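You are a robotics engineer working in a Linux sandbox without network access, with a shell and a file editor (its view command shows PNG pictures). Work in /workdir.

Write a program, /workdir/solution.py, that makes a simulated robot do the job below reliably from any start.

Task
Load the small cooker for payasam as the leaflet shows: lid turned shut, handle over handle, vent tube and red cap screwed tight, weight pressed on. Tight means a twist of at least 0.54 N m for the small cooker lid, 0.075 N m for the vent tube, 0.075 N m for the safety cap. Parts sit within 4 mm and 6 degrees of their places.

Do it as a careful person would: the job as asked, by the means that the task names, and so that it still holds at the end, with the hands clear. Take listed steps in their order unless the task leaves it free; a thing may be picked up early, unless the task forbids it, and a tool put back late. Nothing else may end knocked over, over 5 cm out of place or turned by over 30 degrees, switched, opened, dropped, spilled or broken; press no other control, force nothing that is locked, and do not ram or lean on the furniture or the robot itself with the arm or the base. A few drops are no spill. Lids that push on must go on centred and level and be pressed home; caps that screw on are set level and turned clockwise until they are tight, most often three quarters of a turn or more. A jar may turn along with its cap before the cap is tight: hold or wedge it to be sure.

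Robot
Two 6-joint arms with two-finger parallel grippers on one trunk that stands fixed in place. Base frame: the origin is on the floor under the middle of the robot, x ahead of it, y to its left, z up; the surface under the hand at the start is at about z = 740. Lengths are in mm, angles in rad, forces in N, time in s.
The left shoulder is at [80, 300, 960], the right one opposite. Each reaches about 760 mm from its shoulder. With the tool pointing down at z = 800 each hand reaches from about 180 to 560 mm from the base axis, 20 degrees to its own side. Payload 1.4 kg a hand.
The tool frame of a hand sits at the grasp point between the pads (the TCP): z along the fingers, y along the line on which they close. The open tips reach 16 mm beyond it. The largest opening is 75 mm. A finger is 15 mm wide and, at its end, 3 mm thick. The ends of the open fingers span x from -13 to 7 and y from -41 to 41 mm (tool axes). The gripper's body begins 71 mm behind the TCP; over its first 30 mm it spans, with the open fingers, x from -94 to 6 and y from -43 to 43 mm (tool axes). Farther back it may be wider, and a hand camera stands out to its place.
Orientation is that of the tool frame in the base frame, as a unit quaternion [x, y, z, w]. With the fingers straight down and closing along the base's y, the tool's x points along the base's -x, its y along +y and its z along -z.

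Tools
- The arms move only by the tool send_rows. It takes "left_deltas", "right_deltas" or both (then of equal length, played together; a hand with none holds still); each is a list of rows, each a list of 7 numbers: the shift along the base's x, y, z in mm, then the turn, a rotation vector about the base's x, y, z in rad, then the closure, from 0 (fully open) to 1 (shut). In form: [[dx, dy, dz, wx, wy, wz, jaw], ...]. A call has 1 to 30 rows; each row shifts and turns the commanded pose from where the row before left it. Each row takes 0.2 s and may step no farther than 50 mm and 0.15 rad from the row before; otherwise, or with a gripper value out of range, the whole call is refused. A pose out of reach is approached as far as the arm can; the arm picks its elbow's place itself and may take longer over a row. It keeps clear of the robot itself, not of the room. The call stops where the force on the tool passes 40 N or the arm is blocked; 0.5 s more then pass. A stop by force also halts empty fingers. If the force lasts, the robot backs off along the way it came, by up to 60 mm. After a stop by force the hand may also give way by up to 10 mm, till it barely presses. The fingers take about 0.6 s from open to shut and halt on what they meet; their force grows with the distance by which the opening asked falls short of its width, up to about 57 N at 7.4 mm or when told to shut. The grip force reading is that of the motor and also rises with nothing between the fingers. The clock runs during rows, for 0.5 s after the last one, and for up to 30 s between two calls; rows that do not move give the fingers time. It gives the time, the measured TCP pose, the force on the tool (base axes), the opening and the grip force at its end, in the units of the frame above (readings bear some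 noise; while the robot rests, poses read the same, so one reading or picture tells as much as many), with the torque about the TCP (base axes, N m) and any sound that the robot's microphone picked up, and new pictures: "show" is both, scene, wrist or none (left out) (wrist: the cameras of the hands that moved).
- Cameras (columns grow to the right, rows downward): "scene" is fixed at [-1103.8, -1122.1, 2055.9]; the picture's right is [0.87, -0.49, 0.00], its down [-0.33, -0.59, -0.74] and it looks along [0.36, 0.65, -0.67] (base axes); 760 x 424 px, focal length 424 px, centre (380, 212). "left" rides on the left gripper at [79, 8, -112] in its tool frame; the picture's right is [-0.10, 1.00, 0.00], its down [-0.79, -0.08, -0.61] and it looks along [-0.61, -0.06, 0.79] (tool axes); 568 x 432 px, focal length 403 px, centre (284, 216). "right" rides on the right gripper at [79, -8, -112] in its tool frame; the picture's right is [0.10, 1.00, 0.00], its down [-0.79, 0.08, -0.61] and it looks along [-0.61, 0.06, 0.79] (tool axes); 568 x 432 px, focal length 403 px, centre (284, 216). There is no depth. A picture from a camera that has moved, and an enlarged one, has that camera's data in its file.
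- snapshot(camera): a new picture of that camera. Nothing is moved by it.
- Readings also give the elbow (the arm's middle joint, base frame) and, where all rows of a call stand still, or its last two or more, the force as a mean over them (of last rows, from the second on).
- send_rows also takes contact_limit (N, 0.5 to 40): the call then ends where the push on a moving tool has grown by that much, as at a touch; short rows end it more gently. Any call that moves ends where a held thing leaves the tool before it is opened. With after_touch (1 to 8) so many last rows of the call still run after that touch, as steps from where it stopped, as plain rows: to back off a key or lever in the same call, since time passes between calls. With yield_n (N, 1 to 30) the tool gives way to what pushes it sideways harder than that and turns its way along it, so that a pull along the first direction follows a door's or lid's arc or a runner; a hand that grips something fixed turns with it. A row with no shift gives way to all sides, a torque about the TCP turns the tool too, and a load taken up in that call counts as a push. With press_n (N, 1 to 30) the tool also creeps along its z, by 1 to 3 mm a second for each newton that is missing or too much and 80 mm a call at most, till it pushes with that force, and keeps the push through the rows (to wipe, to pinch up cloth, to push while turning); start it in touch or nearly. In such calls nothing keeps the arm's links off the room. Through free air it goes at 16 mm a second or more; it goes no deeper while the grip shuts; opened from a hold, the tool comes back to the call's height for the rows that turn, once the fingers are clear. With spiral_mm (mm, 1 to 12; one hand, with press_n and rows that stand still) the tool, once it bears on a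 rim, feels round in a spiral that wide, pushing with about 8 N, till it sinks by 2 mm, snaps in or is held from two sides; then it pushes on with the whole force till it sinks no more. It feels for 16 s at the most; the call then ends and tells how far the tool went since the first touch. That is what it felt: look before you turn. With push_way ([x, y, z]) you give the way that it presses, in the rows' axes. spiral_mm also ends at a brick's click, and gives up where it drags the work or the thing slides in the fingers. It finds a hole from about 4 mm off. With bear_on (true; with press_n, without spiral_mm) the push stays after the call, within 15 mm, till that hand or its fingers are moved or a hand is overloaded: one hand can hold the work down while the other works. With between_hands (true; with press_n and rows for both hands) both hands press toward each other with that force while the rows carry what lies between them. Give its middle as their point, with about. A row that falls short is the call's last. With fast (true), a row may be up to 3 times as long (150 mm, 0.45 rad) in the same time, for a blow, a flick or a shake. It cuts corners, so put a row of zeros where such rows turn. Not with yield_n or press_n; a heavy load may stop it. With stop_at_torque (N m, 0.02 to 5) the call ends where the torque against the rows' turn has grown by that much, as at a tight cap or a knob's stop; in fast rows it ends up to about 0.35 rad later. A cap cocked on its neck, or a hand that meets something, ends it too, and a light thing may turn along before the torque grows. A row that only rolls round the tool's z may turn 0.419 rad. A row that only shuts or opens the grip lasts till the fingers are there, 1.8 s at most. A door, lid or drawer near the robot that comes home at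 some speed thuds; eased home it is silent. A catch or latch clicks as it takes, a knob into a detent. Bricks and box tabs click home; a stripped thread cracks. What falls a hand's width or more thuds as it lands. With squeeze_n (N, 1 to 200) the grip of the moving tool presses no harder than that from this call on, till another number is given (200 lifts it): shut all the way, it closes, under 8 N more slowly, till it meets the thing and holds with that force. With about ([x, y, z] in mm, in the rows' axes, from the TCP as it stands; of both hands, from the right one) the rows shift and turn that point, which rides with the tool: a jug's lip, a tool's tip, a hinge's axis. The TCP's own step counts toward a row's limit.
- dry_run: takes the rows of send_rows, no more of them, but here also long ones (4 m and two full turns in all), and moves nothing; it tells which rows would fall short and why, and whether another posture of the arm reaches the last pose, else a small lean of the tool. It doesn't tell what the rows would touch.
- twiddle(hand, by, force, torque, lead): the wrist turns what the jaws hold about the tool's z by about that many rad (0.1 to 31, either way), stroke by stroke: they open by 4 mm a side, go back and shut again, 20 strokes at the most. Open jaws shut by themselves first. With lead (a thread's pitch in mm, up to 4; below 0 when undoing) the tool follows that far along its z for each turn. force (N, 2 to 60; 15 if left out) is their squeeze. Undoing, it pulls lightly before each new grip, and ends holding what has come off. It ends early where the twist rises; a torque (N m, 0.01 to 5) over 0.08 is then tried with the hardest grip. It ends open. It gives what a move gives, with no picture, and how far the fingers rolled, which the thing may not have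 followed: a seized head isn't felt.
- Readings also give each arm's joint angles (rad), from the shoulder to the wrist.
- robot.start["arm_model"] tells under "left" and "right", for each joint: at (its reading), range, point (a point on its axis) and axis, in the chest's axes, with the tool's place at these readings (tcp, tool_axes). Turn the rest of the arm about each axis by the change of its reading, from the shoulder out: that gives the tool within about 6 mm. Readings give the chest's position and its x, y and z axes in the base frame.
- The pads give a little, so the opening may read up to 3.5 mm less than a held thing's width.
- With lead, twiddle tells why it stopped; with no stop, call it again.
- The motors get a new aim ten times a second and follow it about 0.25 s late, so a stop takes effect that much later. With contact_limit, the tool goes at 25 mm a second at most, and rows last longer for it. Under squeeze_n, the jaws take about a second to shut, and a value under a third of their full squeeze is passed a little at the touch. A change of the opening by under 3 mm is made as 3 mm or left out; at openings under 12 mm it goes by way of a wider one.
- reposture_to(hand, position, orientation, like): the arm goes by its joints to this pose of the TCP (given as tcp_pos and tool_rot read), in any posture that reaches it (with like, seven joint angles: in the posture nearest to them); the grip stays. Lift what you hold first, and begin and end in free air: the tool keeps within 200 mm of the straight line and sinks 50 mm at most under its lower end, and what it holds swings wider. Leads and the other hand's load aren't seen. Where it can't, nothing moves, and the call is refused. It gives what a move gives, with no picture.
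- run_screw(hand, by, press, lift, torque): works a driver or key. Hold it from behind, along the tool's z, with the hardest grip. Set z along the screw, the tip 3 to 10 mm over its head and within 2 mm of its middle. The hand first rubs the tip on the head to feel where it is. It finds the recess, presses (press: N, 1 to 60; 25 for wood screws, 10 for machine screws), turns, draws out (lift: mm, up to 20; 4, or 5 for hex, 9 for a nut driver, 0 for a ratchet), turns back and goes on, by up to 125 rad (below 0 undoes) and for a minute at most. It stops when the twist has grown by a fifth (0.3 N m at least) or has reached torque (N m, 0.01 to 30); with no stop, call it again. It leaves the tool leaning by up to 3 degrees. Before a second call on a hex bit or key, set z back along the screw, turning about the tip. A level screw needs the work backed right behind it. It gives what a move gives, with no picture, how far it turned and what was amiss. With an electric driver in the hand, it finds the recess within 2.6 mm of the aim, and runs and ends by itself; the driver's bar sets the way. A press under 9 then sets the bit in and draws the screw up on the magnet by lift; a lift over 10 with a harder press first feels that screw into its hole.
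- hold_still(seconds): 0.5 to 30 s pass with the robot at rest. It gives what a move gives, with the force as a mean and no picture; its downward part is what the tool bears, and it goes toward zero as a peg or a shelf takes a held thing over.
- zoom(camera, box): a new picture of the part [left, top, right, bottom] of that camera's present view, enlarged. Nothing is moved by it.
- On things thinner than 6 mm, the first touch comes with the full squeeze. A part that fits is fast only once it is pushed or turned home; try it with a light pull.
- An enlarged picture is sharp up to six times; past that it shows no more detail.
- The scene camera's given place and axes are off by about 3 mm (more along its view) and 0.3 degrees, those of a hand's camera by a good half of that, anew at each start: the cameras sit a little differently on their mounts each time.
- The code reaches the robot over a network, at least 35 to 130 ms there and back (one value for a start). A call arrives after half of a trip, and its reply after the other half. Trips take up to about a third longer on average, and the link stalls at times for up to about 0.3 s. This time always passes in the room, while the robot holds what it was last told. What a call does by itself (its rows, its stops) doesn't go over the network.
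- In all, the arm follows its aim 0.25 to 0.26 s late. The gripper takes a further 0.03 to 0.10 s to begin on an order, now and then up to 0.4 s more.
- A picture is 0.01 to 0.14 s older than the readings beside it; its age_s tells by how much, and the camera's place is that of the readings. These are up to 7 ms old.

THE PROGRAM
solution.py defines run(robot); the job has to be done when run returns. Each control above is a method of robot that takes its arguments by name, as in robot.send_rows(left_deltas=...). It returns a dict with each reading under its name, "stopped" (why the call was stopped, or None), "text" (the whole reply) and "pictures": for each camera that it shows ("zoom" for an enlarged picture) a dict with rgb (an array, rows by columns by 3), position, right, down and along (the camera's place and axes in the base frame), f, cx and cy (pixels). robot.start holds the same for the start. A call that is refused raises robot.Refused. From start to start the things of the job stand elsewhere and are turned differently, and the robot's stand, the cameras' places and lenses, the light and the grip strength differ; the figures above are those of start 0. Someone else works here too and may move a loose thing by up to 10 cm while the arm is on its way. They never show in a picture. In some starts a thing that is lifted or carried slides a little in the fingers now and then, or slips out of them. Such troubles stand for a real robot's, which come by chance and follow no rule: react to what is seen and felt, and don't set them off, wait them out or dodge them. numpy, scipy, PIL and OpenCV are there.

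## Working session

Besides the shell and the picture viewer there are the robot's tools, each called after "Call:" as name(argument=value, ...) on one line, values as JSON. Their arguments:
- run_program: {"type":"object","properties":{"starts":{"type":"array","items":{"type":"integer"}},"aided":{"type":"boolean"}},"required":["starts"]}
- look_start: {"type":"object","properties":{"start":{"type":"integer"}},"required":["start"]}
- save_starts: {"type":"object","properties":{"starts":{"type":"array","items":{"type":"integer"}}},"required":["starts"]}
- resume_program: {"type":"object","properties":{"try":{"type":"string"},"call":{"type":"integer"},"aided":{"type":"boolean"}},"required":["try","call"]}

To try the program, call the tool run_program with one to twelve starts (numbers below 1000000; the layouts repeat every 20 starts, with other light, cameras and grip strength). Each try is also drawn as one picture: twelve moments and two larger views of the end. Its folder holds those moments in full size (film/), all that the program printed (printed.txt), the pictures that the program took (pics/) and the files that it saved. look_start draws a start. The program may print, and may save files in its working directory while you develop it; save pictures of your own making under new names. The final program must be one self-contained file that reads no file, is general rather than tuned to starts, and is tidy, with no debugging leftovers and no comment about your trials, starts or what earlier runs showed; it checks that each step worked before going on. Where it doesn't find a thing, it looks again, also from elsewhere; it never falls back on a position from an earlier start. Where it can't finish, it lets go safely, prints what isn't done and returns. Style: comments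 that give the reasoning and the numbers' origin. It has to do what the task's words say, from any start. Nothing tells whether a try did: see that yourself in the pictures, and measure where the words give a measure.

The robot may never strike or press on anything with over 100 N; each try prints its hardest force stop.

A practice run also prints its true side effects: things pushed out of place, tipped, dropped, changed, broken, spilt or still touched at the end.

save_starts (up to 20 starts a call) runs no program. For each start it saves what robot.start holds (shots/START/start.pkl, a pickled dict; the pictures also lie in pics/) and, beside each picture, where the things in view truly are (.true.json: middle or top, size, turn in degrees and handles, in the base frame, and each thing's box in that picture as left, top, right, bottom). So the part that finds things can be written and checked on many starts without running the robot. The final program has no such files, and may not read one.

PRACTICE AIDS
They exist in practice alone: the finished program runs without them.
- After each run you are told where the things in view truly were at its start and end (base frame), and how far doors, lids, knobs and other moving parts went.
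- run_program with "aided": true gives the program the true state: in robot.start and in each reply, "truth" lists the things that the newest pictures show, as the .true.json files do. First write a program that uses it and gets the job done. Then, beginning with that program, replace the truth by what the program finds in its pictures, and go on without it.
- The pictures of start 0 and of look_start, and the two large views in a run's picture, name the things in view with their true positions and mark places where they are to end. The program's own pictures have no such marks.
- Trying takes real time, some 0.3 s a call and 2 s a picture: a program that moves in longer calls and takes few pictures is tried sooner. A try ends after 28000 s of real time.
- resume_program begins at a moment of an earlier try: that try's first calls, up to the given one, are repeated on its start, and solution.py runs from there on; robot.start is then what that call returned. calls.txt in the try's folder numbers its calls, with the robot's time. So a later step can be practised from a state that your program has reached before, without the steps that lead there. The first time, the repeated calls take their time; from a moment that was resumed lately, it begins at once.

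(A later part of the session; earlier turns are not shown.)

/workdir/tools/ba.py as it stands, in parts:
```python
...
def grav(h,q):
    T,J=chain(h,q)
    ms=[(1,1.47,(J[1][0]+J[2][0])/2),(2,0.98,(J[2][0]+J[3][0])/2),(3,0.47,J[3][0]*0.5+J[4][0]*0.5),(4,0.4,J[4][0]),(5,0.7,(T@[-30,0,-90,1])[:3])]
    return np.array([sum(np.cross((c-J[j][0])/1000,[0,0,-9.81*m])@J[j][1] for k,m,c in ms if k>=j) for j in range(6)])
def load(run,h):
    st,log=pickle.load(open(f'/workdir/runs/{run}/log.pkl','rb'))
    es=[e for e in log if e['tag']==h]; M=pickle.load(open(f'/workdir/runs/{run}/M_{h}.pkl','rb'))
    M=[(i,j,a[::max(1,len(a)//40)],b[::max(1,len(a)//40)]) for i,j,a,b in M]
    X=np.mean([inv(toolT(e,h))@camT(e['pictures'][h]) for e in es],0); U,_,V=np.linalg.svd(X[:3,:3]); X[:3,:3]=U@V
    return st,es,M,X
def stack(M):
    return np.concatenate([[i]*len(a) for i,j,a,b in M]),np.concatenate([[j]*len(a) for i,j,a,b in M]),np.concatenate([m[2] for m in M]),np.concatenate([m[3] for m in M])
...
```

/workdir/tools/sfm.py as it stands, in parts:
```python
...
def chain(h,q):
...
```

View /workdir/pics/a.png

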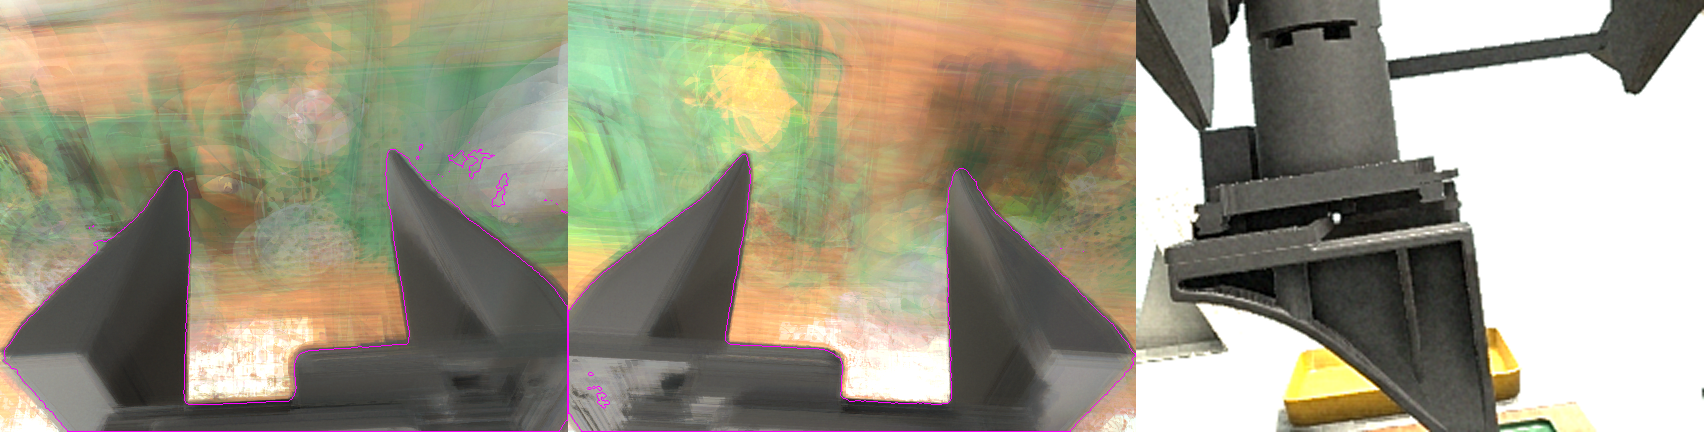

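```bash
cd /workdir; cat > src/10_geom.py <<'E'
import cv2
import numpy as np
from scipy.optimize import least_squares
from scipy.spatial.transform import Rotation

DEG = np.pi / 180
UP = np.array([0.0, 0.0, 1.0])
DOWN = np.diag([-1.0, 1.0, -1.0])  # fingers down, closing along y, camera toward the robot
TABLE = 740.0                      # given by the task
TRAY_FLOOR = 744.0


class Trouble(Exception):
    """A step did not come off; the caller may look again and retry."""


# ---------------------------------------------------------------- geometry

def rot(vector):
    """Rotation matrix of a rotation vector (Rodrigues' formula)."""
    return cv2.Rodrigues(np.asarray(vector, float).reshape(3, 1))[0]


def rotvec(R):
    return Rotation.from_matrix(R).as_rotvec()


def Rx(a):
    return rot([a, 0, 0])


def Ry(a):
    return rot([0, a, 0])


def Rz(a):
    return rot([0, 0, a])


def pose(R=None, p=(0, 0, 0)):
    T = np.eye(4)
    if R is not None:
        T[:3, :3] = R
    T[:3, 3] = p
    return T


def inv(T):
    return pose(T[:3, :3].T, -T[:3, :3].T @ T[:3, 3])


def apply(T, points):
    return np.asarray(points, float) @ T[:3, :3].T + T[:3, 3]


def shifted(T, by):
    return pose(T[:3, :3], T[:3, 3] + by)


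def raised(T, height):
    return shifted(T, UP * height)


def turned(T, vector, about):
    """T turned by a rotation vector about a point."""
    R = rot(vector)
    return pose(R @ T[:3, :3], about + R @ (T[:3, 3] - about))


def norm(v):
    return np.linalg.norm(v, axis=-1)


def unit(v):
    v = np.asarray(v, float)
    return v / np.maximum(norm(v), 1e-9)[..., None]


def wrap(a):
    return (a + np.pi) % (2 * np.pi) - np.pi


def heading(a):
    """Level unit vector(s) at the angle(s) a."""
    a = np.asarray(a, float)
    return np.stack([np.cos(a), np.sin(a), np.zeros_like(a)], -1)


def bearing(v):
    return np.arctan2(v[1], v[0])


def angle_between(a, b):
    return np.arccos(np.clip(unit(a) @ unit(b), -1, 1))


def swing(a, b):
    """The shortest rotation that takes direction a to direction b."""
    return rot(unit(np.cross(a, b)) * angle_between(a, b))


def gap(A, B):
    """Shift and rotation vector that lead from pose A to pose B."""
    return B[:3, 3] - A[:3, 3], rotvec(B[:3, :3] @ A[:3, :3].T)


def line(A, B, step=30.0, turn=0.1):
    """Poses along the straight way from A (left out) to B."""
    d, w = gap(A, B)
    n = int(max(norm(d) / step, norm(w) / turn)) + 1
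    return [pose(rot(w * k / n) @ A[:3, :3], A[:3, 3] + d * k / n) for k in range(1, n + 1)]
E
cat > src/20_arm.py <<'E'


# ---------------------------------------------------------------- the arms

# Link lengths and joint ranges as robot.start["arm_model"] gives them. The six angles are
# counted alike for both arms: yaw, shoulder, elbow, wrist pitch, wrist swing, roll.
SHOULDER = {"left": np.array([60.0, 300.0, 960.0]), "right": np.array([60.0, -300.0, 960.0])}
UPPER_ARM, FOREARM, WRIST, ELBOW_ZERO = 264.0, 252.3, 73.9, 0.240
WRIST_IN_TOOL = np.array([-44.0, 0.0, -166.4])
Q_MIN = np.array([-2.58, -1.535, 0.035, -1.535, -1.535, -2.059])
Q_MAX = np.array([2.58, 2.059, 3.054, 1.535, 1.535, 2.059])
FULL_OPENING = 75.0


def forward(side, q):
    """Tool pose at the joint angles q."""
    pitch = q[1] + q[2] + q[3] - np.pi
    fore = q[1] + q[2] - ELBOW_ZERO
    out = 20 + UPPER_ARM * np.sin(q[1]) + FOREARM * np.sin(fore) - WRIST * np.sin(pitch)
    up = UPPER_ARM * np.cos(q[1]) + FOREARM * np.cos(fore) - WRIST * np.cos(pitch)
    R = Rz(q[0]) @ Ry(pitch) @ Rx(q[4]) @ Rz(q[5]) @ DOWN
    return pose(R, SHOULDER[side] + out * heading(q[0]) + up * UP - R @ WRIST_IN_TOOL)


def inverse(side, T):
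    """Joint angles for a tool pose. Beyond the reach the elbow angle comes out negative."""
    wrist = apply(T, WRIST_IN_TOOL) - SHOULDER[side]
    yaw = bearing(wrist)
    M = Rz(-yaw) @ T[:3, :3]
    side_swing = np.arcsin(np.clip(M[1, 2], -1, 1))
    pitch = np.arctan2(-M[0, 2], -M[2, 2])
    roll = bearing(((Ry(pitch) @ Rx(side_swing)).T @ M @ DOWN)[:, 0])
    out = norm(wrist[:2]) + WRIST * np.sin(pitch) - 20
    up = wrist[2] + WRIST * np.cos(pitch)
    cosine = (out ** 2 + up ** 2 - UPPER_ARM ** 2 - FOREARM ** 2) / (2 * UPPER_ARM * FOREARM)
    bend = np.arccos(np.clip(cosine, -1, 1))
    shoulder = np.arctan2(out, up) - np.arctan2(FOREARM * np.sin(bend), UPPER_ARM + FOREARM * np.cos(bend))
    elbow = bend + ELBOW_ZERO
    return np.array([yaw, shoulder, elbow if cosine < 0.995 else -cosine,
                     pitch + np.pi - shoulder - elbow, side_swing, roll])


def sag(q):
    """How far the wrist joints give under the hand's own weight (0.3 degrees when level)."""
    pitch = q[1] + q[2] + q[3] - np.pi
    return DEG * np.array([0, 0, 0, -0.7 * np.sin(pitch), -0.35 * np.sin(q[4]), 0])


def camera_mount(side):
    """The hand camera's nominal pose in the tool frame (from the task's figures)."""
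    s = 1 if side == "left" else -1
    u, _, v = np.linalg.svd([[-0.097 * s, -0.7872, -0.609], [0.9953, -0.077 * s, -0.0595 * s],
                             [0, -0.6118, 0.791]])
    return pose(u @ v, [79, 8 * s, -112.3])


class Hand:
    """One arm. Its callers deal in true poses; the errors of the readings are undone here."""

    def __init__(self, rig, side):
        self.rig, self.side = rig, side
        self.offsets = np.zeros(6)   # true joint angles less those read
        self.shift = np.zeros(3)     # what remains of the error of the tool's place
        self.mount = camera_mount(side)
        self.jaw = 0.0

    def read(self, name):
        return np.array(self.rig.reply[f"{self.side}_{name}"], float)

    @property
    def width(self):
        return float(self.read("gripper_width"))

    @property
    def force(self):
        return self.read("contact_force")

    @property
    def read_pose(self):
        return pose(Rotation.from_quat(self.read("tool_rot")).as_matrix(), self.read("tcp_pos"))

    @property
    def joints(self):
        return inverse(self.side, self.read_pose)

    @property
    def tool(self):
        return self.tool_at(self.joints)

    def tool_at(self, q):
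        return shifted(forward(self.side, q + self.offsets + sag(q)), self.shift)

    def joints_for(self, T):
        q = inverse(self.side, shifted(T, -self.shift)) - self.offsets
        return q - sag(q)

    def margin(self, T):
        """Least distance (rad) of a joint from its stop at the pose T; negative if out of reach."""
        q = self.joints_for(T)
        return min((q - Q_MIN).min(), (Q_MAX - q).min())

    def rows(self, path):
        """Rows that lead from the present readings through the true poses of path."""
        rows, last = [], self.read_pose
        for T in path:
            for step in line(last, forward(self.side, self.joints_for(T)), 48.0, 0.145):
                rows.append([*np.concatenate(gap(last, step)).tolist(), self.jaw])
                last = step
        return rows

    def send(self, rows, **options):
        """Plays rows; gives the reason why they were cut short, or None."""
        for k in range(0, len(rows), 30):
            reply = self.rig.call("send_rows", **{self.side + "_deltas": rows[k:k + 30]}, **options)
            if reply["stopped"] or "out of reach" in reply["text"]:
                return reply["stopped"] or "out of reach"
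        return None

    def rest(self, rows=1):
        return [[0.0] * 6 + [self.jaw]] * rows

    def follow(self, path, **options):
        return self.send(self.rows(path), **options)

    def move(self, T, step=30.0, **options):
        return self.follow(line(self.tool, T, step), **options)

    def settle(self, T, within=0.5, tries=5):
        """Friction leaves the arm a millimetre or two off its aim: nudge it until it reads right."""
        for _ in range(tries):
            d, w = gap(self.tool, T)
            if norm(d) < within and norm(w) < within * DEG:
                break
            self.follow([T])
        return norm(gap(self.tool, T)[0])

    def open_to(self, width):
        self.jaw = float(np.clip(1 - width / FULL_OPENING, 0, 1))
        self.send(self.rest())

    def grip(self, force=200):
        self.jaw = 1.0
        self.send(self.rest(3), squeeze_n=force)
        return self.width

    def look(self):
        return View(self, self.rig.picture("snapshot", camera=self.side))

    def zoom(self, centre, radius):
        """An enlarged view of a ball in space; six times is as far as the detail goes."""
        local = apply(inv(self.tool @ self.mount), centre)
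        whole = self.rig.robot.start["pictures"][self.side]
        rows, columns = whole["rgb"].shape[:2]
        half = np.clip(whole["f"] * radius / local[2], rows / 12, rows / 2) * np.array([columns / rows, 1])
        middle = np.clip(whole["f"] * local[:2] / local[2] + [whole["cx"], whole["cy"]], half, [columns, rows] - half)
        box = [int(round(v)) for v in (*(middle - half), *(middle + half))]
        return View(self, self.rig.picture("zoom", camera=self.side, box=box))


class Rig:
    """The robot with its newest readings."""

    def __init__(self, robot):
        self.robot, self.reply = robot, robot.start
        self.left, self.right = Hand(self, "left"), Hand(self, "right")
        self.hands = (self.left, self.right)

    def call(self, control, **arguments):
        self.reply = getattr(self.robot, control)(**arguments)
        return self.reply

    def picture(self, control, **arguments):
        reply = getattr(self.robot, control)(**arguments)
        if "left_tcp_pos" in reply:
            self.reply = reply
        return reply["pictures"]["zoom" if control == "zoom" else arguments["camera"]]

    def other(self, hand):
        return self.right if hand is self.left else self.left
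E
python3 - <<'E'
import sys; sys.path.insert(0,'tools')
import rz
exec(open('src/10_geom.py').read()+open('src/20_arm.py').read())
import pickle
rng=np.random.default_rng(0)
for i in range(6):
    q=np.array([0.3,0.3,1.4,1.2,0,0])+rng.normal(0,.4,6)
    T=forward('left',q); print(np.abs(T-rz.chain('left',q)[0]).max().round(6),np.abs(inverse('left',T)-q).max().round(6),(rz.grav('left',q)*[0,.03,.03,.4,.7,0]).round(2),(sag(q)/DEG).round(2))
st,log=pickle.load(open('runs/006_start0/log.pkl','rb'))
print([k for k in log[1] if k not in('pictures',)], log[1]['text'])
E
```

```text
0.0 0.0 [ 0.    0.21  0.15 -0.04  0.09 -0.  ] [ 0.    0.    0.   -0.    0.07  0.  ]
0.0 0.0 [ 0.    0.34  0.18  0.33  0.07 -0.  ] [0.   0.   0.   0.42 0.09 0.  ]
0.0 0.0 [0.   0.21 0.16 0.52 0.03 0.  ] [0.   0.   0.   0.63 0.08 0.  ]
0.0 0.0 [ 0.    0.29  0.12 -0.4   0.08 -0.  ] [ 0.    0.    0.   -0.44  0.09  0.  ]
0.0 0.0 [ 0.    0.26  0.17  0.43  0.05 -0.  ] [0.   0.   0.   0.54 0.06 0.  ]
0.0 0.0 [ 0.    0.21  0.15  0.06 -0.02  0.  ] [ 0.    0.    0.    0.12 -0.03  0.  ]
['stopped', 'text', '1.32 times; it has an f, cx and cy of its own', 'truth', 'tag', 'h'] 1.32 times; it has an f, cx and cy of its own
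```

```bash
cd /workdir; sed -i 's/-0.7 \* np.sin(pitch)/-0.57 * np.sin(pitch)/; s/(0.3 degrees when level)/(fitted to camera poses)/' src/20_arm.py
cat > src/30_vision.py <<'E'


# ---------------------------------------------------------------- pictures

# A finger's outline as the hand camera sees it, in the tool frame with y counted from the pad:
# up the front edge on the outside, and up the back edge on the inside.
FINGER_FRONT = np.array([[7, 3.1, 10], [7, 4.2, 3.7], [7, 6, -4.9], [7, 8.4, -16], [7, 13, -25], [7, 16, -34],
                         [7, 19, -40], [7, 21.5, -48], [7, 23, -53], [7, 23, -71]], float)
FINGER_BACK = np.array([[3, 0, 16.4], [-7, 0, 14], [-12.7, 0, 8.6], [-19, 0, 0], [-25, 0, -13], [-33, 0, -26],
                        [-45, 0, -42], [-60, 0, -60]], float)
RACK_ROW = 332  # the gripper's body fills the picture below this row


def sample(image, uv):
    """Bilinear lookup at points (..., 2); zero outside the image."""
    flat = np.asarray(uv, np.float32).reshape(-1, 2)
    padded = np.zeros((-(-len(flat) // 1024) * 1024, 2), np.float32)
    padded[:len(flat)] = flat
    out = cv2.remap(image, padded.reshape(-1, 1024, 2), None, cv2.INTER_LINEAR)
    return out.reshape((-1,) + image.shape[2:])[:len(flat)].reshape(np.shape(uv)[:-1] + image.shape[2:])


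def blurred(image, sigma):
    return cv2.GaussianBlur(image, (0, 0), sigma)


class View:
    """A hand camera's picture with the joint angles at which it was taken."""

    def __init__(self, hand, picture):
        self.hand, self.joints, self.opening = hand, hand.joints, hand.width
        self.rgb = picture["rgb"].astype(np.float32)
        self.f, self.centre = picture["f"], np.array([picture["cx"], picture["cy"]]) - 0.5
        self.whole = hand.rig.robot.start["pictures"][hand.side]
        # The square root evens out edges in light and shade.
        root = np.sqrt(blurred(self.rgb, 0.7) + 4)
        self.slope = np.concatenate([cv2.Scharr(root, -1, 1, 0), cv2.Scharr(root, -1, 0, 1)], 2) / 32
        self._edge_maps = {}
        self.update()

    def update(self):
        """Takes over the hand's newest calibration."""
        self.tool = self.hand.tool_at(self.joints)
        self.camera = self.tool @ self.hand.mount
        self.eye = self.camera[:3, 3]
        self.free = self._not_gripper()

    def _not_gripper(self):
        free = np.ones(self.rgb.shape[:2], np.uint8)
        scale = self.f / self.whole["f"]
        free[max(0, int(self.centre[1] + (RACK_ROW - self.whole["cy"]) * scale)):] = 0
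        for s in (1, -1):
            outline = np.vstack([FINGER_FRONT[::-1], FINGER_BACK, [[7, 0, -71]]]) + [0, self.opening / 2, 0]
            polygon = np.round(self.project(apply(self.tool, outline * [1, s, 1]))).astype(np.int32)
            cv2.fillPoly(free, [polygon], 0)
            cv2.polylines(free, [polygon], True, 0, int(10 * scale))
        free[[0, 1, -2, -1]], free[:, [0, 1, -2, -1]] = 0, 0
        return free.astype(np.float32)

    def project(self, points):
        local = (points - self.eye) @ self.camera[:3, :3]
        return self.f * local[..., :2] / np.maximum(local[..., 2:], 1.0) + self.centre

    def local_rays(self, uv):
        return np.concatenate([(uv - self.centre) / self.f, np.ones(np.shape(uv)[:-1] + (1,))], -1)

    def on_plane(self, uv, z):
        d = self.local_rays(np.asarray(uv, float)) @ self.camera[:3, :3].T
        return self.eye + d * (z - self.eye[2]) / np.minimum(d[..., 2:], -0.02)

    def pixels_per_mm(self, point):
        return self.f / max((point - self.eye) @ self.camera[:3, 2], 1.0)

    def sees(self, points):
        return sample(self.free, self.project(points)) > 0.99

    def greenness(self, sigma=0.8):
        """(G - R) / (G + R): about 0.2 on the trays, -0.16 on the wood and 0 on steel and rubber."""
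        c = blurred(self.rgb, sigma)
        return (c[..., 1] - c[..., 0]) / (c[..., 1] + c[..., 0] + 8)

    def edge_map(self, sigma):
        """Edge strength (0 to 1) times the cosine and sine of twice the edge's angle, blurred."""
        sigma = 2.0 ** round(np.log2(max(sigma, 0.5)))
        if not self._edge_maps:
            gx, gy = self.slope[..., :3], self.slope[..., 3:]
            xx, yy, xy = (gx * gx).sum(2), (gy * gy).sum(2), (gx * gy).sum(2)
            self._edge_maps[0.5] = np.dstack([xx - yy, 2 * xy]) * (self.free / (xx + yy + 0.6))[..., None]
        if sigma not in self._edge_maps:
            self._edge_maps[sigma] = blurred(self._edge_maps[0.5], sigma)
        return self._edge_maps[sigma]

    def agreement(self, points, tangents, blur_mm):
        """How well the picture's edges lie along the given ones, point by point."""
        uv = self.project(points)
        t = unit(self.project(points + tangents) - uv)
        found = sample(self.edge_map(blur_mm * self.pixels_per_mm(points.reshape(-1, 3).mean(0))), uv)
        return found[..., 0] * (t[..., 1] ** 2 - t[..., 0] ** 2) - found[..., 1] * 2 * t[..., 0] * t[..., 1]

    def nearest_edges(self, points, tangents, window):
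        """For each point the edge found across it within window pixels: its place, normal and whether there is one."""
        uv = self.project(points)
        t = unit(self.project(points + tangents) - uv)
        normal = np.stack([t[:, 1], -t[:, 0]], 1)
        steps = np.arange(-window - 0.5, window + 0.75, 0.5)
        across = uv[:, None] + normal[:, None] * steps[:, None]
        gx, gy = (sample(np.ascontiguousarray(self.slope[..., k:k + 3]), across) for k in (0, 3))
        g = cv2.GaussianBlur(norm(gx * normal[:, None, :1] + gy * normal[:, None, 1:]), (3, 1), 0)
        peak = (g[:, 1:-1] > g[:, 2:]) & (g[:, 1:-1] >= g[:, :-2]) & (g[:, 1:-1] > 0.3)
        merit = peak * np.sqrt(g[:, 1:-1]) * np.exp(-(steps[1:-1] / window) ** 2)
        k, rows = merit.argmax(1) + 1, np.arange(len(uv))
        a, b, c = g[rows, k - 1], g[rows, k], g[rows, k + 1]
        offset = steps[k] + 0.25 * (a - c) / np.minimum(a - 2 * b + c, -1e-6)
        return uv + normal * offset[:, None], normal, merit.max(1) > 0


# ---------------------------------------------------------------- fitting shapes to edges
# A shape is a function of the eye's place in the thing's own frame. It gives the points and
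# tangents of the edges seen from there, as an array (n, 2, 3).

def ring(radius, z=0.0, spacing=5.0, centre=(0, 0)):
    a = np.linspace(0, 2 * np.pi, max(24, int(2 * np.pi * radius / spacing)), endpoint=False)
    return np.stack([radius * heading(a) + [*centre, z], heading(a + np.pi / 2)], 1)


def segment(a, b, spacing=4.0):
    a, b = np.array(a, float), np.array(b, float)
    n = max(2, int(norm(b - a) / spacing))
    return np.stack([a + (b - a) * ((np.arange(n) + 0.5) / n)[:, None], np.tile(unit(b - a), (n, 1))], 1)


def polyline(points, spacing=4.0):
    return np.concatenate([segment(a, b, spacing) for a, b in zip(points[:-1], points[1:])])


def seen_edges(shape, view, T, hidden):
    edges = shape(apply(inv(T), view.eye))
    points, tangents = apply(T, edges[:, 0]), edges[:, 1] @ T[:3, :3].T
    keep = view.sees(points)
    if hidden is not None:
        keep &= ~hidden(view, points)
    return points[keep], tangents[keep]


class Fit:
    """A fitted pose, the share of its edges that the pictures bear out, and how many those are."""

    def __init__(self, T, support, count):
        self.T, self.support, self.count = T, support, count
        self.place = T[:3, 3]


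def fit(shape, views, guess, shifts, turns=(0, 0, 0), about=None, hidden=None, grain=0.5):
    """The pose near guess at which the shape's edges lie on those in the views.

    shifts (mm) and turns (degrees, about the point about) tell how far off the guess may be along
    the base's axes. A random search that narrows round by round finds the right edges among
    their neighbours; least squares then finishes. grain is the size of the finest detail in mm.
    """
    about = guess[:3, 3] if about is None else about
    spread = np.maximum(np.concatenate([shifts, np.array(turns) * DEG]), 1e-6)
    random = np.random.default_rng(0)

    def at(x):
        return shifted(turned(guess, x[3:], about), x[:3])

    x, scatter = np.zeros(6), np.diag(spread)
    for _ in range(9):
        T = at(x)
        trials = x + random.standard_normal((500, 6)) @ scatter.T
        turn = Rotation.from_rotvec(trials[:, 3:]).as_matrix() @ rot(x[3:]).T
        score = -0.002 * ((trials / spread) ** 2).sum(1)
        edges = [(view, *seen_edges(shape, view, T, hidden)) for view in views]
        total = sum(len(points) for _, points, _ in edges)
        if total < 10:
            return Fit(guess, 0.0, 0)
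        stride, blur = total // 250 + 1, grain
        for view, points, tangents in edges:
            if len(points):
                moved = (points[::stride] - about - x[:3]) @ turn.transpose(0, 2, 1) + about + trials[:, None, :3]
                blur = max(grain, 0.25 * np.sqrt(((moved - points[::stride]) ** 2).sum(2).mean()))
                agree = view.agreement(moved, tangents[::stride] @ turn.transpose(0, 2, 1), blur)
                score += agree.sum(1) * stride / total * (blur / grain) ** 0.5
        best = trials[np.argsort(-score)[:25]]
        x = best[:8].mean(0)
        scatter = np.linalg.cholesky(np.cov(best.T) * 1.2 + np.diag((0.02 * spread) ** 2))
        if blur <= grain:
            break

    for window in (2.0, 1.5, 1.2, 1.2):
        normal_matrix, gradient, misses = np.diag(spread ** -2.0), -x / spread ** 2, []
        for view in views:
            points, tangents = seen_edges(shape, view, at(x), hidden)
            if not len(points):
                continue
            pixel = max(1.0, 0.4 * grain * view.pixels_per_mm(points.mean(0)))
            edge, normal, found = view.nearest_edges(points, tangents, window * pixel)
            uv = view.project(points)
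            miss = np.where(found, ((edge - uv) * normal).sum(1) / pixel, 9.0)
            moves = [np.eye(3)[k] for k in range(3)] + [np.cross(np.eye(3)[k], points - about - x[:3]) for k in range(3)]
            J = np.stack([((view.project(points + 1e-3 * m) - uv) * normal).sum(1) for m in moves], 1) * 1e3 / pixel
            # Neighbouring points err together, so each counts as if it were good to a whole pixel.
            weight = found / (1 + (miss / 0.5) ** 2) ** 2
            normal_matrix += J.T @ (J * weight[:, None])
            gradient += J.T @ (miss * weight)
            misses.append(miss)
        x = x + np.linalg.solve(normal_matrix, gradient)
    hits = np.abs(np.concatenate(misses or [[9.0]])) < 0.6
    return Fit(at(x), hits.mean(), hits.sum())
E
cat > src/40_calib.py <<'E'


# ---------------------------------------------------------------- calibration

TRAY_HALF, TRAY_CORNER, TRAY_RIM = np.array([150.0, 210.0]), 15.0, 750.2
HOME = {"left": np.array([308.0, 300.0, 1010.0]), "right": np.array([308.0, -300.0, 1010.0])}


def tray_outline(view):
    """Rays to the points of a picture where green borders on wood."""
    green = view.greenness()
    contours, _ = cv2.findContours((green > 0.02).astype(np.uint8), cv2.RETR_LIST, cv2.CHAIN_APPROX_NONE)
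    uv = np.concatenate([np.zeros((0, 2))] + [c[::6, 0] for c in contours if len(c) > 60])
    if not len(uv):
        return np.zeros((0, 3))
    inward = unit(sample(np.dstack(np.gradient(blurred(green, 2))[::-1]), uv))
    keep = sample(cv2.erode(view.free, np.ones((9, 9))), uv) > 0.99
    for distance in (3, 12):
        keep &= (sample(green, uv + distance * inward) > 0.1) & (sample(green, uv - 0.8 * distance * inward) < -0.06)
    for _ in range(2):
        rise = np.maximum(sample(green, uv + 0.5 * inward) - sample(green, uv - 0.5 * inward), 0.02)
        uv = uv - inward * np.clip((sample(green, uv) - 0.02) / rise, -1, 1)[:, None]
    return view.local_rays(uv[keep])


def outside_tray(points, tray, inset=0.0):
    """Signed distance of points from the outline of a tray (x, y, yaw), seen from above."""
    local = np.abs((points[..., :2] - tray[:2]) @ Rz(tray[2])[:2, :2]) - (TRAY_HALF - TRAY_CORNER - inset)
    return norm(np.maximum(local, 0)) + np.minimum(local.max(-1), 0) - TRAY_CORNER


def outline_misses(camera, rays, trays):
    """By what angle the rays miss the nearer tray's outline: its rim, or its foot if that shows."""
    d = rays @ camera[:3, :3].T
    rim, foot = ((z - camera[2, 3]) / np.minimum(d[:, 2], -0.05) for z in (TRAY_RIM, TABLE))
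    misses = np.array([np.minimum(outside_tray(camera[:3, 3] + d * rim[:, None], tray) / rim,
                                  outside_tray(camera[:3, 3] + d * foot[:, None], tray, 1.7) / foot) for tray in trays])
    return misses[np.abs(misses).argmin(0), np.arange(len(rays))]


def rough_tray(views, side):
    """Middle of the tray on that hand's side: where a tray's area covers the most green."""
    xs, ys = np.arange(100, 900, 10.0), np.arange(-900, 900, 10.0)
    ground = np.stack([*np.meshgrid(xs, ys, indexing="ij"), np.full((len(xs), len(ys)), TRAY_FLOOR)], -1)
    votes = np.zeros(ground.shape[:2], np.float32)
    for view in views:
        green = sample(view.greenness() * view.free, view.project(ground))
        votes += 1.0 * (green > 0.1) - 1.0 * (green < -0.1)
    cover = cv2.blur(np.sign(votes), (42, 30))
    cover[:, (ys < 0) if side == "left" else (ys > -100)] = 0
    i, j = np.unravel_index(blurred(cover, 1.5).argmax(), cover.shape)
    if cover[i, j] < 0.1:
        raise Trouble(f"no tray in sight on the {side}")
    return np.array([xs[i], ys[j], 0.0])


def calibrate_mount(hand, views):
    """Finds how the camera sits on its mount from where it sees the open fingers."""
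    seen = [FINGER_FRONT[:-1], FINGER_BACK[:3]]
    outline = np.concatenate([polyline((part + [0, FULL_OPENING / 2, 0]) * [1, s, 1], 2.0)
                              for part in seen for s in (1, -1)])
    frames = []
    for view in views:
        frame = View.__new__(View)
        frame.__dict__.update(view.__dict__, camera=hand.mount, eye=hand.mount[:3, 3],
                              free=np.ones_like(view.free), _edge_maps={})
        frames.append(frame)
    found = fit(lambda eye: outline, frames, np.eye(4), (1.2, 1.2, 1.2), (0.1, 0.1, 0.1), about=hand.mount[:3, 3])
    hand.mount = inv(found.T) @ hand.mount
    return found


def calibrate(rig, views, trays):
    """Fits both arms' joint offsets and the trays' places to the outlines in the views.

    Gives the trays and the median miss in pixels. The priors follow the task's words: the wrist
    is off by degrees, the tool's place only by millimetres, least so in the starting posture.
    """
    outlines = [tray_outline(view) for view in views]
    spread = np.array([0.5, 0.5, 0.5, 4, 4, 4]) * DEG
    mounts = [hand.mount for hand in rig.hands]
    homes = [inverse(hand.side, pose(DOWN, HOME[hand.side])) for hand in rig.hands]

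    def take(x):
        for hand, own, mount, home in zip(rig.hands, x[:24].reshape(2, 12), mounts, homes):
            hand.offsets = own[:6] * spread
            hand.shift = HOME[hand.side] - forward(hand.side, home + hand.offsets)[:3, 3] + 2.5 * own[6:9]
            hand.mount = mount @ pose(rot(0.15 * DEG * own[9:]))
        return np.array(trays) + x[24:].reshape(2, 3) * [50, 50, 0.1]

    def misses(x):
        placed = take(x)
        return [view.f * outline_misses(view.hand.tool_at(view.joints) @ view.hand.mount, rays, placed)
                for view, rays in zip(views, outlines)]

    def cost(x, scale):
        # All points of a view share its pose's error, so a view counts as about eight readings.
        robust = [np.sign(m) * np.sqrt(np.log1p((m / scale) ** 2) * 8 / max(len(m), 40)) for m in misses(x)]
        return np.concatenate(robust + [x * min(1.0, 3.0 / scale)])

    x = np.zeros(30)
    for scale in (30, 10, 3, 1):
        x = least_squares(cost, x, args=(scale,), method="lm", max_nfev=8 * 31).x
    worst = max(np.median(np.abs(np.concatenate([m for m, view in zip(misses(x), views) if view.hand is hand])))
                for hand in rig.hands)
    for view in views:
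        view.update()
    return take(x), worst
E
cat > exp/logger.py <<'E'


import pickle, time as _time
class Logged:
    """dev only: records every call"""
    def __init__(s, robot):
        s._r=robot; s.start=robot.start; s.Refused=robot.Refused; s.log=[]; s.f=open('log.txt','w'); s.truth={}
        s.note_truth(robot.start)
    def note_truth(s,r):
        for t in r.get('truth') or []: s.truth[t['name']]=t
    def __getattr__(s,n):
        def call(**kw):
            r=getattr(s._r,n)(**kw); s.note_truth(r)
            s.log.append((n,kw,r))
            extra=[l for l in r['text'].split('\n') if not l.startswith(('left_','right_','chest','time','left joints','right joints')) and 'its own' not in l]
            h='left' if 'left_deltas' in kw or kw.get('hand')=='left' else 'right'
            if n not in('zoom','snapshot'):
                s.f.write(f"{len(s.log)} t{r.get('time')} {n} {h} {({k:(len(v) if k.endswith('deltas') else v) for k,v in kw.items()})} p{r.get(h+'_tcp_pos')} F{r.get(h+'_contact_force')} M{r.get(h+'_ft_torque')} w{r.get(h+'_gripper_width')} g{r.get(h+'_gripper_force')} {r['stopped'] or ''} {' | '.join(extra)}\n")
            else: s.f.write(f"{len(s.log)} {n} {kw}\n")
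            s.f.flush(); return r
        return call
    def say(s,*a): s.f.write('# '+' '.join(str(x) for x in a)+'\n'); s.f.flush()
    def save(s,extra=None): pickle.dump((s.start,s.log,extra),open('log.pkl','wb'))
np.set_printoptions(suppress=True,precision=2,linewidth=200)
E
cat > tools/dev.py <<'E'
import glob, pickle, sys, time
import numpy as np
np.set_printoptions(suppress=True,precision=2,linewidth=200)
for f in sorted(glob.glob('/workdir/src/*.py')): exec(compile(open(f).read(),f,'exec'),globals())
class FakeRobot:
    def __init__(s,st): s.start=st
def sheet(ims,cols,name,scale=1.0,flip=True):
    h,w=ims[0].shape[:2]; rows=(len(ims)+cols-1)//cols
    W=np.zeros((h*rows,w*cols,3),np.uint8)
    for i,im in enumerate(ims):
        im=np.clip(im,0,255).astype(np.uint8)
        im=cv2.resize(im,(w,h)) if im.shape[:2]!=(h,w) else im
        W[(i//cols)*h:(i//cols+1)*h,(i%cols)*w:(i%cols+1)*w]=im[::-1,::-1] if flip else im
    if scale!=1: W=cv2.resize(W,None,fx=scale,fy=scale,interpolation=cv2.INTER_AREA)
    cv2.imwrite('/workdir/pics/'+name+'.png',W[...,::-1])
def dots(im,uv,col=(255,0,255),r=1):
    for u,v in np.reshape(uv,(-1,2)):
        if np.isfinite(u+v) and abs(u)<5000 and abs(v)<5000: cv2.circle(im,(int(round(u*16)),int(round(v*16))),int(r*16),col,-1,cv2.LINE_AA,4)
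def u8(v,gain=1): return np.clip(v.rgb*gain,0,255).astype(np.uint8)
def draw(v,shape,T,im=None,col=(255,0,255),r=.8):
    im=u8(v) if im is None else im
    dots(im,v.project(seen_edges(shape,v,T,None)[0]),col,r); return im
E
python3 - <<'E'
import sys; sys.path.insert(0,'tools')
from dev import *
for run in ('005_start0','005_start9'):
  st,log=pickle.load(open(f'runs/{run}/log.pkl','rb'))
  for sub in (0,1,2):
    rig=Rig(FakeRobot(st)); views=[]
    for e in log[sub::4]:
        rig.reply=e; h=getattr(rig,e['tag']); views.append(View(h,e['pictures'][h.side]))
    t=time.time()
    for h in rig.hands:
        f=calibrate_mount(h,[v for v in views if v.hand is h]); print('  mount',h.side,h.mount[:3,3],round(f.support,2),end='')
    for v in views: v.update()
    tr=[rough_tray([v for v in views if v.hand is h][:1],h.side) for h in rig.hands]
    trays,w=calibrate(rig,views,tr)
    print('\n',run,np.array(tr).ravel(),(trays*[1,1,57.3]).ravel(),round(w,2),round(time.time()-t,1))
    for h in rig.hands: print('    ',h.offsets/DEG,h.shift)
ims=[u8(v)*(0.5+0.5*v.free[...,None]) for v in views[::4]]
sheet(ims,3,'a')
E
```

```text
  mount left [  78.67    8.21 -111.62] 0.64  mount right [  76.9    -7.31 -109.34] 0.58
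 005_start0 [ 390.  240.    0.  380. -610.    0.] [ 387.79  154.12   -6.49  384.37 -507.05    0.49] 0.68 3.8
     [-0.04  0.34  0.2  -1.78 -0.19 -0.81] [-7.44  0.42  3.83]
     [-0.09  0.25 -0.06  0.62  2.91 -2.35] [  2.5  -10.21   1.52]
  mount left [  78.74    8.2  -111.76] 0.66  mount right [  76.83   -7.35 -109.21] 0.57
 005_start0 [ 390.  170.    0.  370. -610.    0.] [ 387.35  158.43   -5.99  384.03 -508.04    0.9 ] 0.75 5.0
     [ 0.06  0.12  0.01 -1.22 -0.13 -0.58] [-5.86  2.14  2.15]
     [-0.31 -0.27 -0.05  1.42  2.86 -1.84] [  6.57 -11.08  -0.08]
  mount left [  78.7     8.24 -111.68] 0.64  mount right [  76.91   -7.34 -109.41] 0.59
 005_start0 [ 380.  170.    0.  400. -640.    0.] [ 386.66  156.87   -6.26  384.8  -505.72    0.53] 0.44 4.4
     [-0.18 -0.51 -0.06 -0.65 -0.52 -0.8 ] [-2.92  2.1  -1.39]
     [ 0.04  0.12  0.15  0.83  2.95 -2.43] [  4.35 -11.33   2.17]
  mount left [  78.24    7.01 -112.05] 0.64  mount right [  79.67   -9.22 -113.91] 0.61
 005_start9 [ 430.  240.    0.  440. -600.    0.] [ 450.24  153.84   -4.15  433.23 -505.52    0.17] 0.7 3.3
     [ 0.26  0.27 -0.12 -6.3  -0.14  0.98] [-27.15   0.29   3.62]
     [-0.14  0.14  0.26  1.22  0.94  3.98] [5.66 0.5  1.69]
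  mount left [  78.16    7.01 -111.87] 0.63  mount right [  79.7    -9.24 -113.91] 0.64
 005_start9 [ 400.  200.    0.  440. -520.    0.] [ 448.92  154.01   -3.49  435.25 -506.06    0.33] 0.53 3.3
     [ 0.2  -0.41  0.02 -5.94 -0.29  1.42] [-24.19   1.18   0.82]
     [0.1  0.19 0.04 1.22 1.02 4.06] [ 4.34 -0.35  1.44]
  mount left [  78.15    7.   -111.78] 0.65  mount right [  79.62   -9.24 -113.81] 0.6
 005_start9 [ 420.  190.    0.  450. -610.    0.] [ 449.72  153.77   -5.39  434.81 -508.93    0.24] 0.54 3.3
     [ 0.12  0.63  0.09 -6.85 -0.28  0.05] [-29.06   2.07   6.27]
     [-0.03  0.09  0.02  1.37  0.88  4.01] [ 5.52 -1.33  0.64]
```

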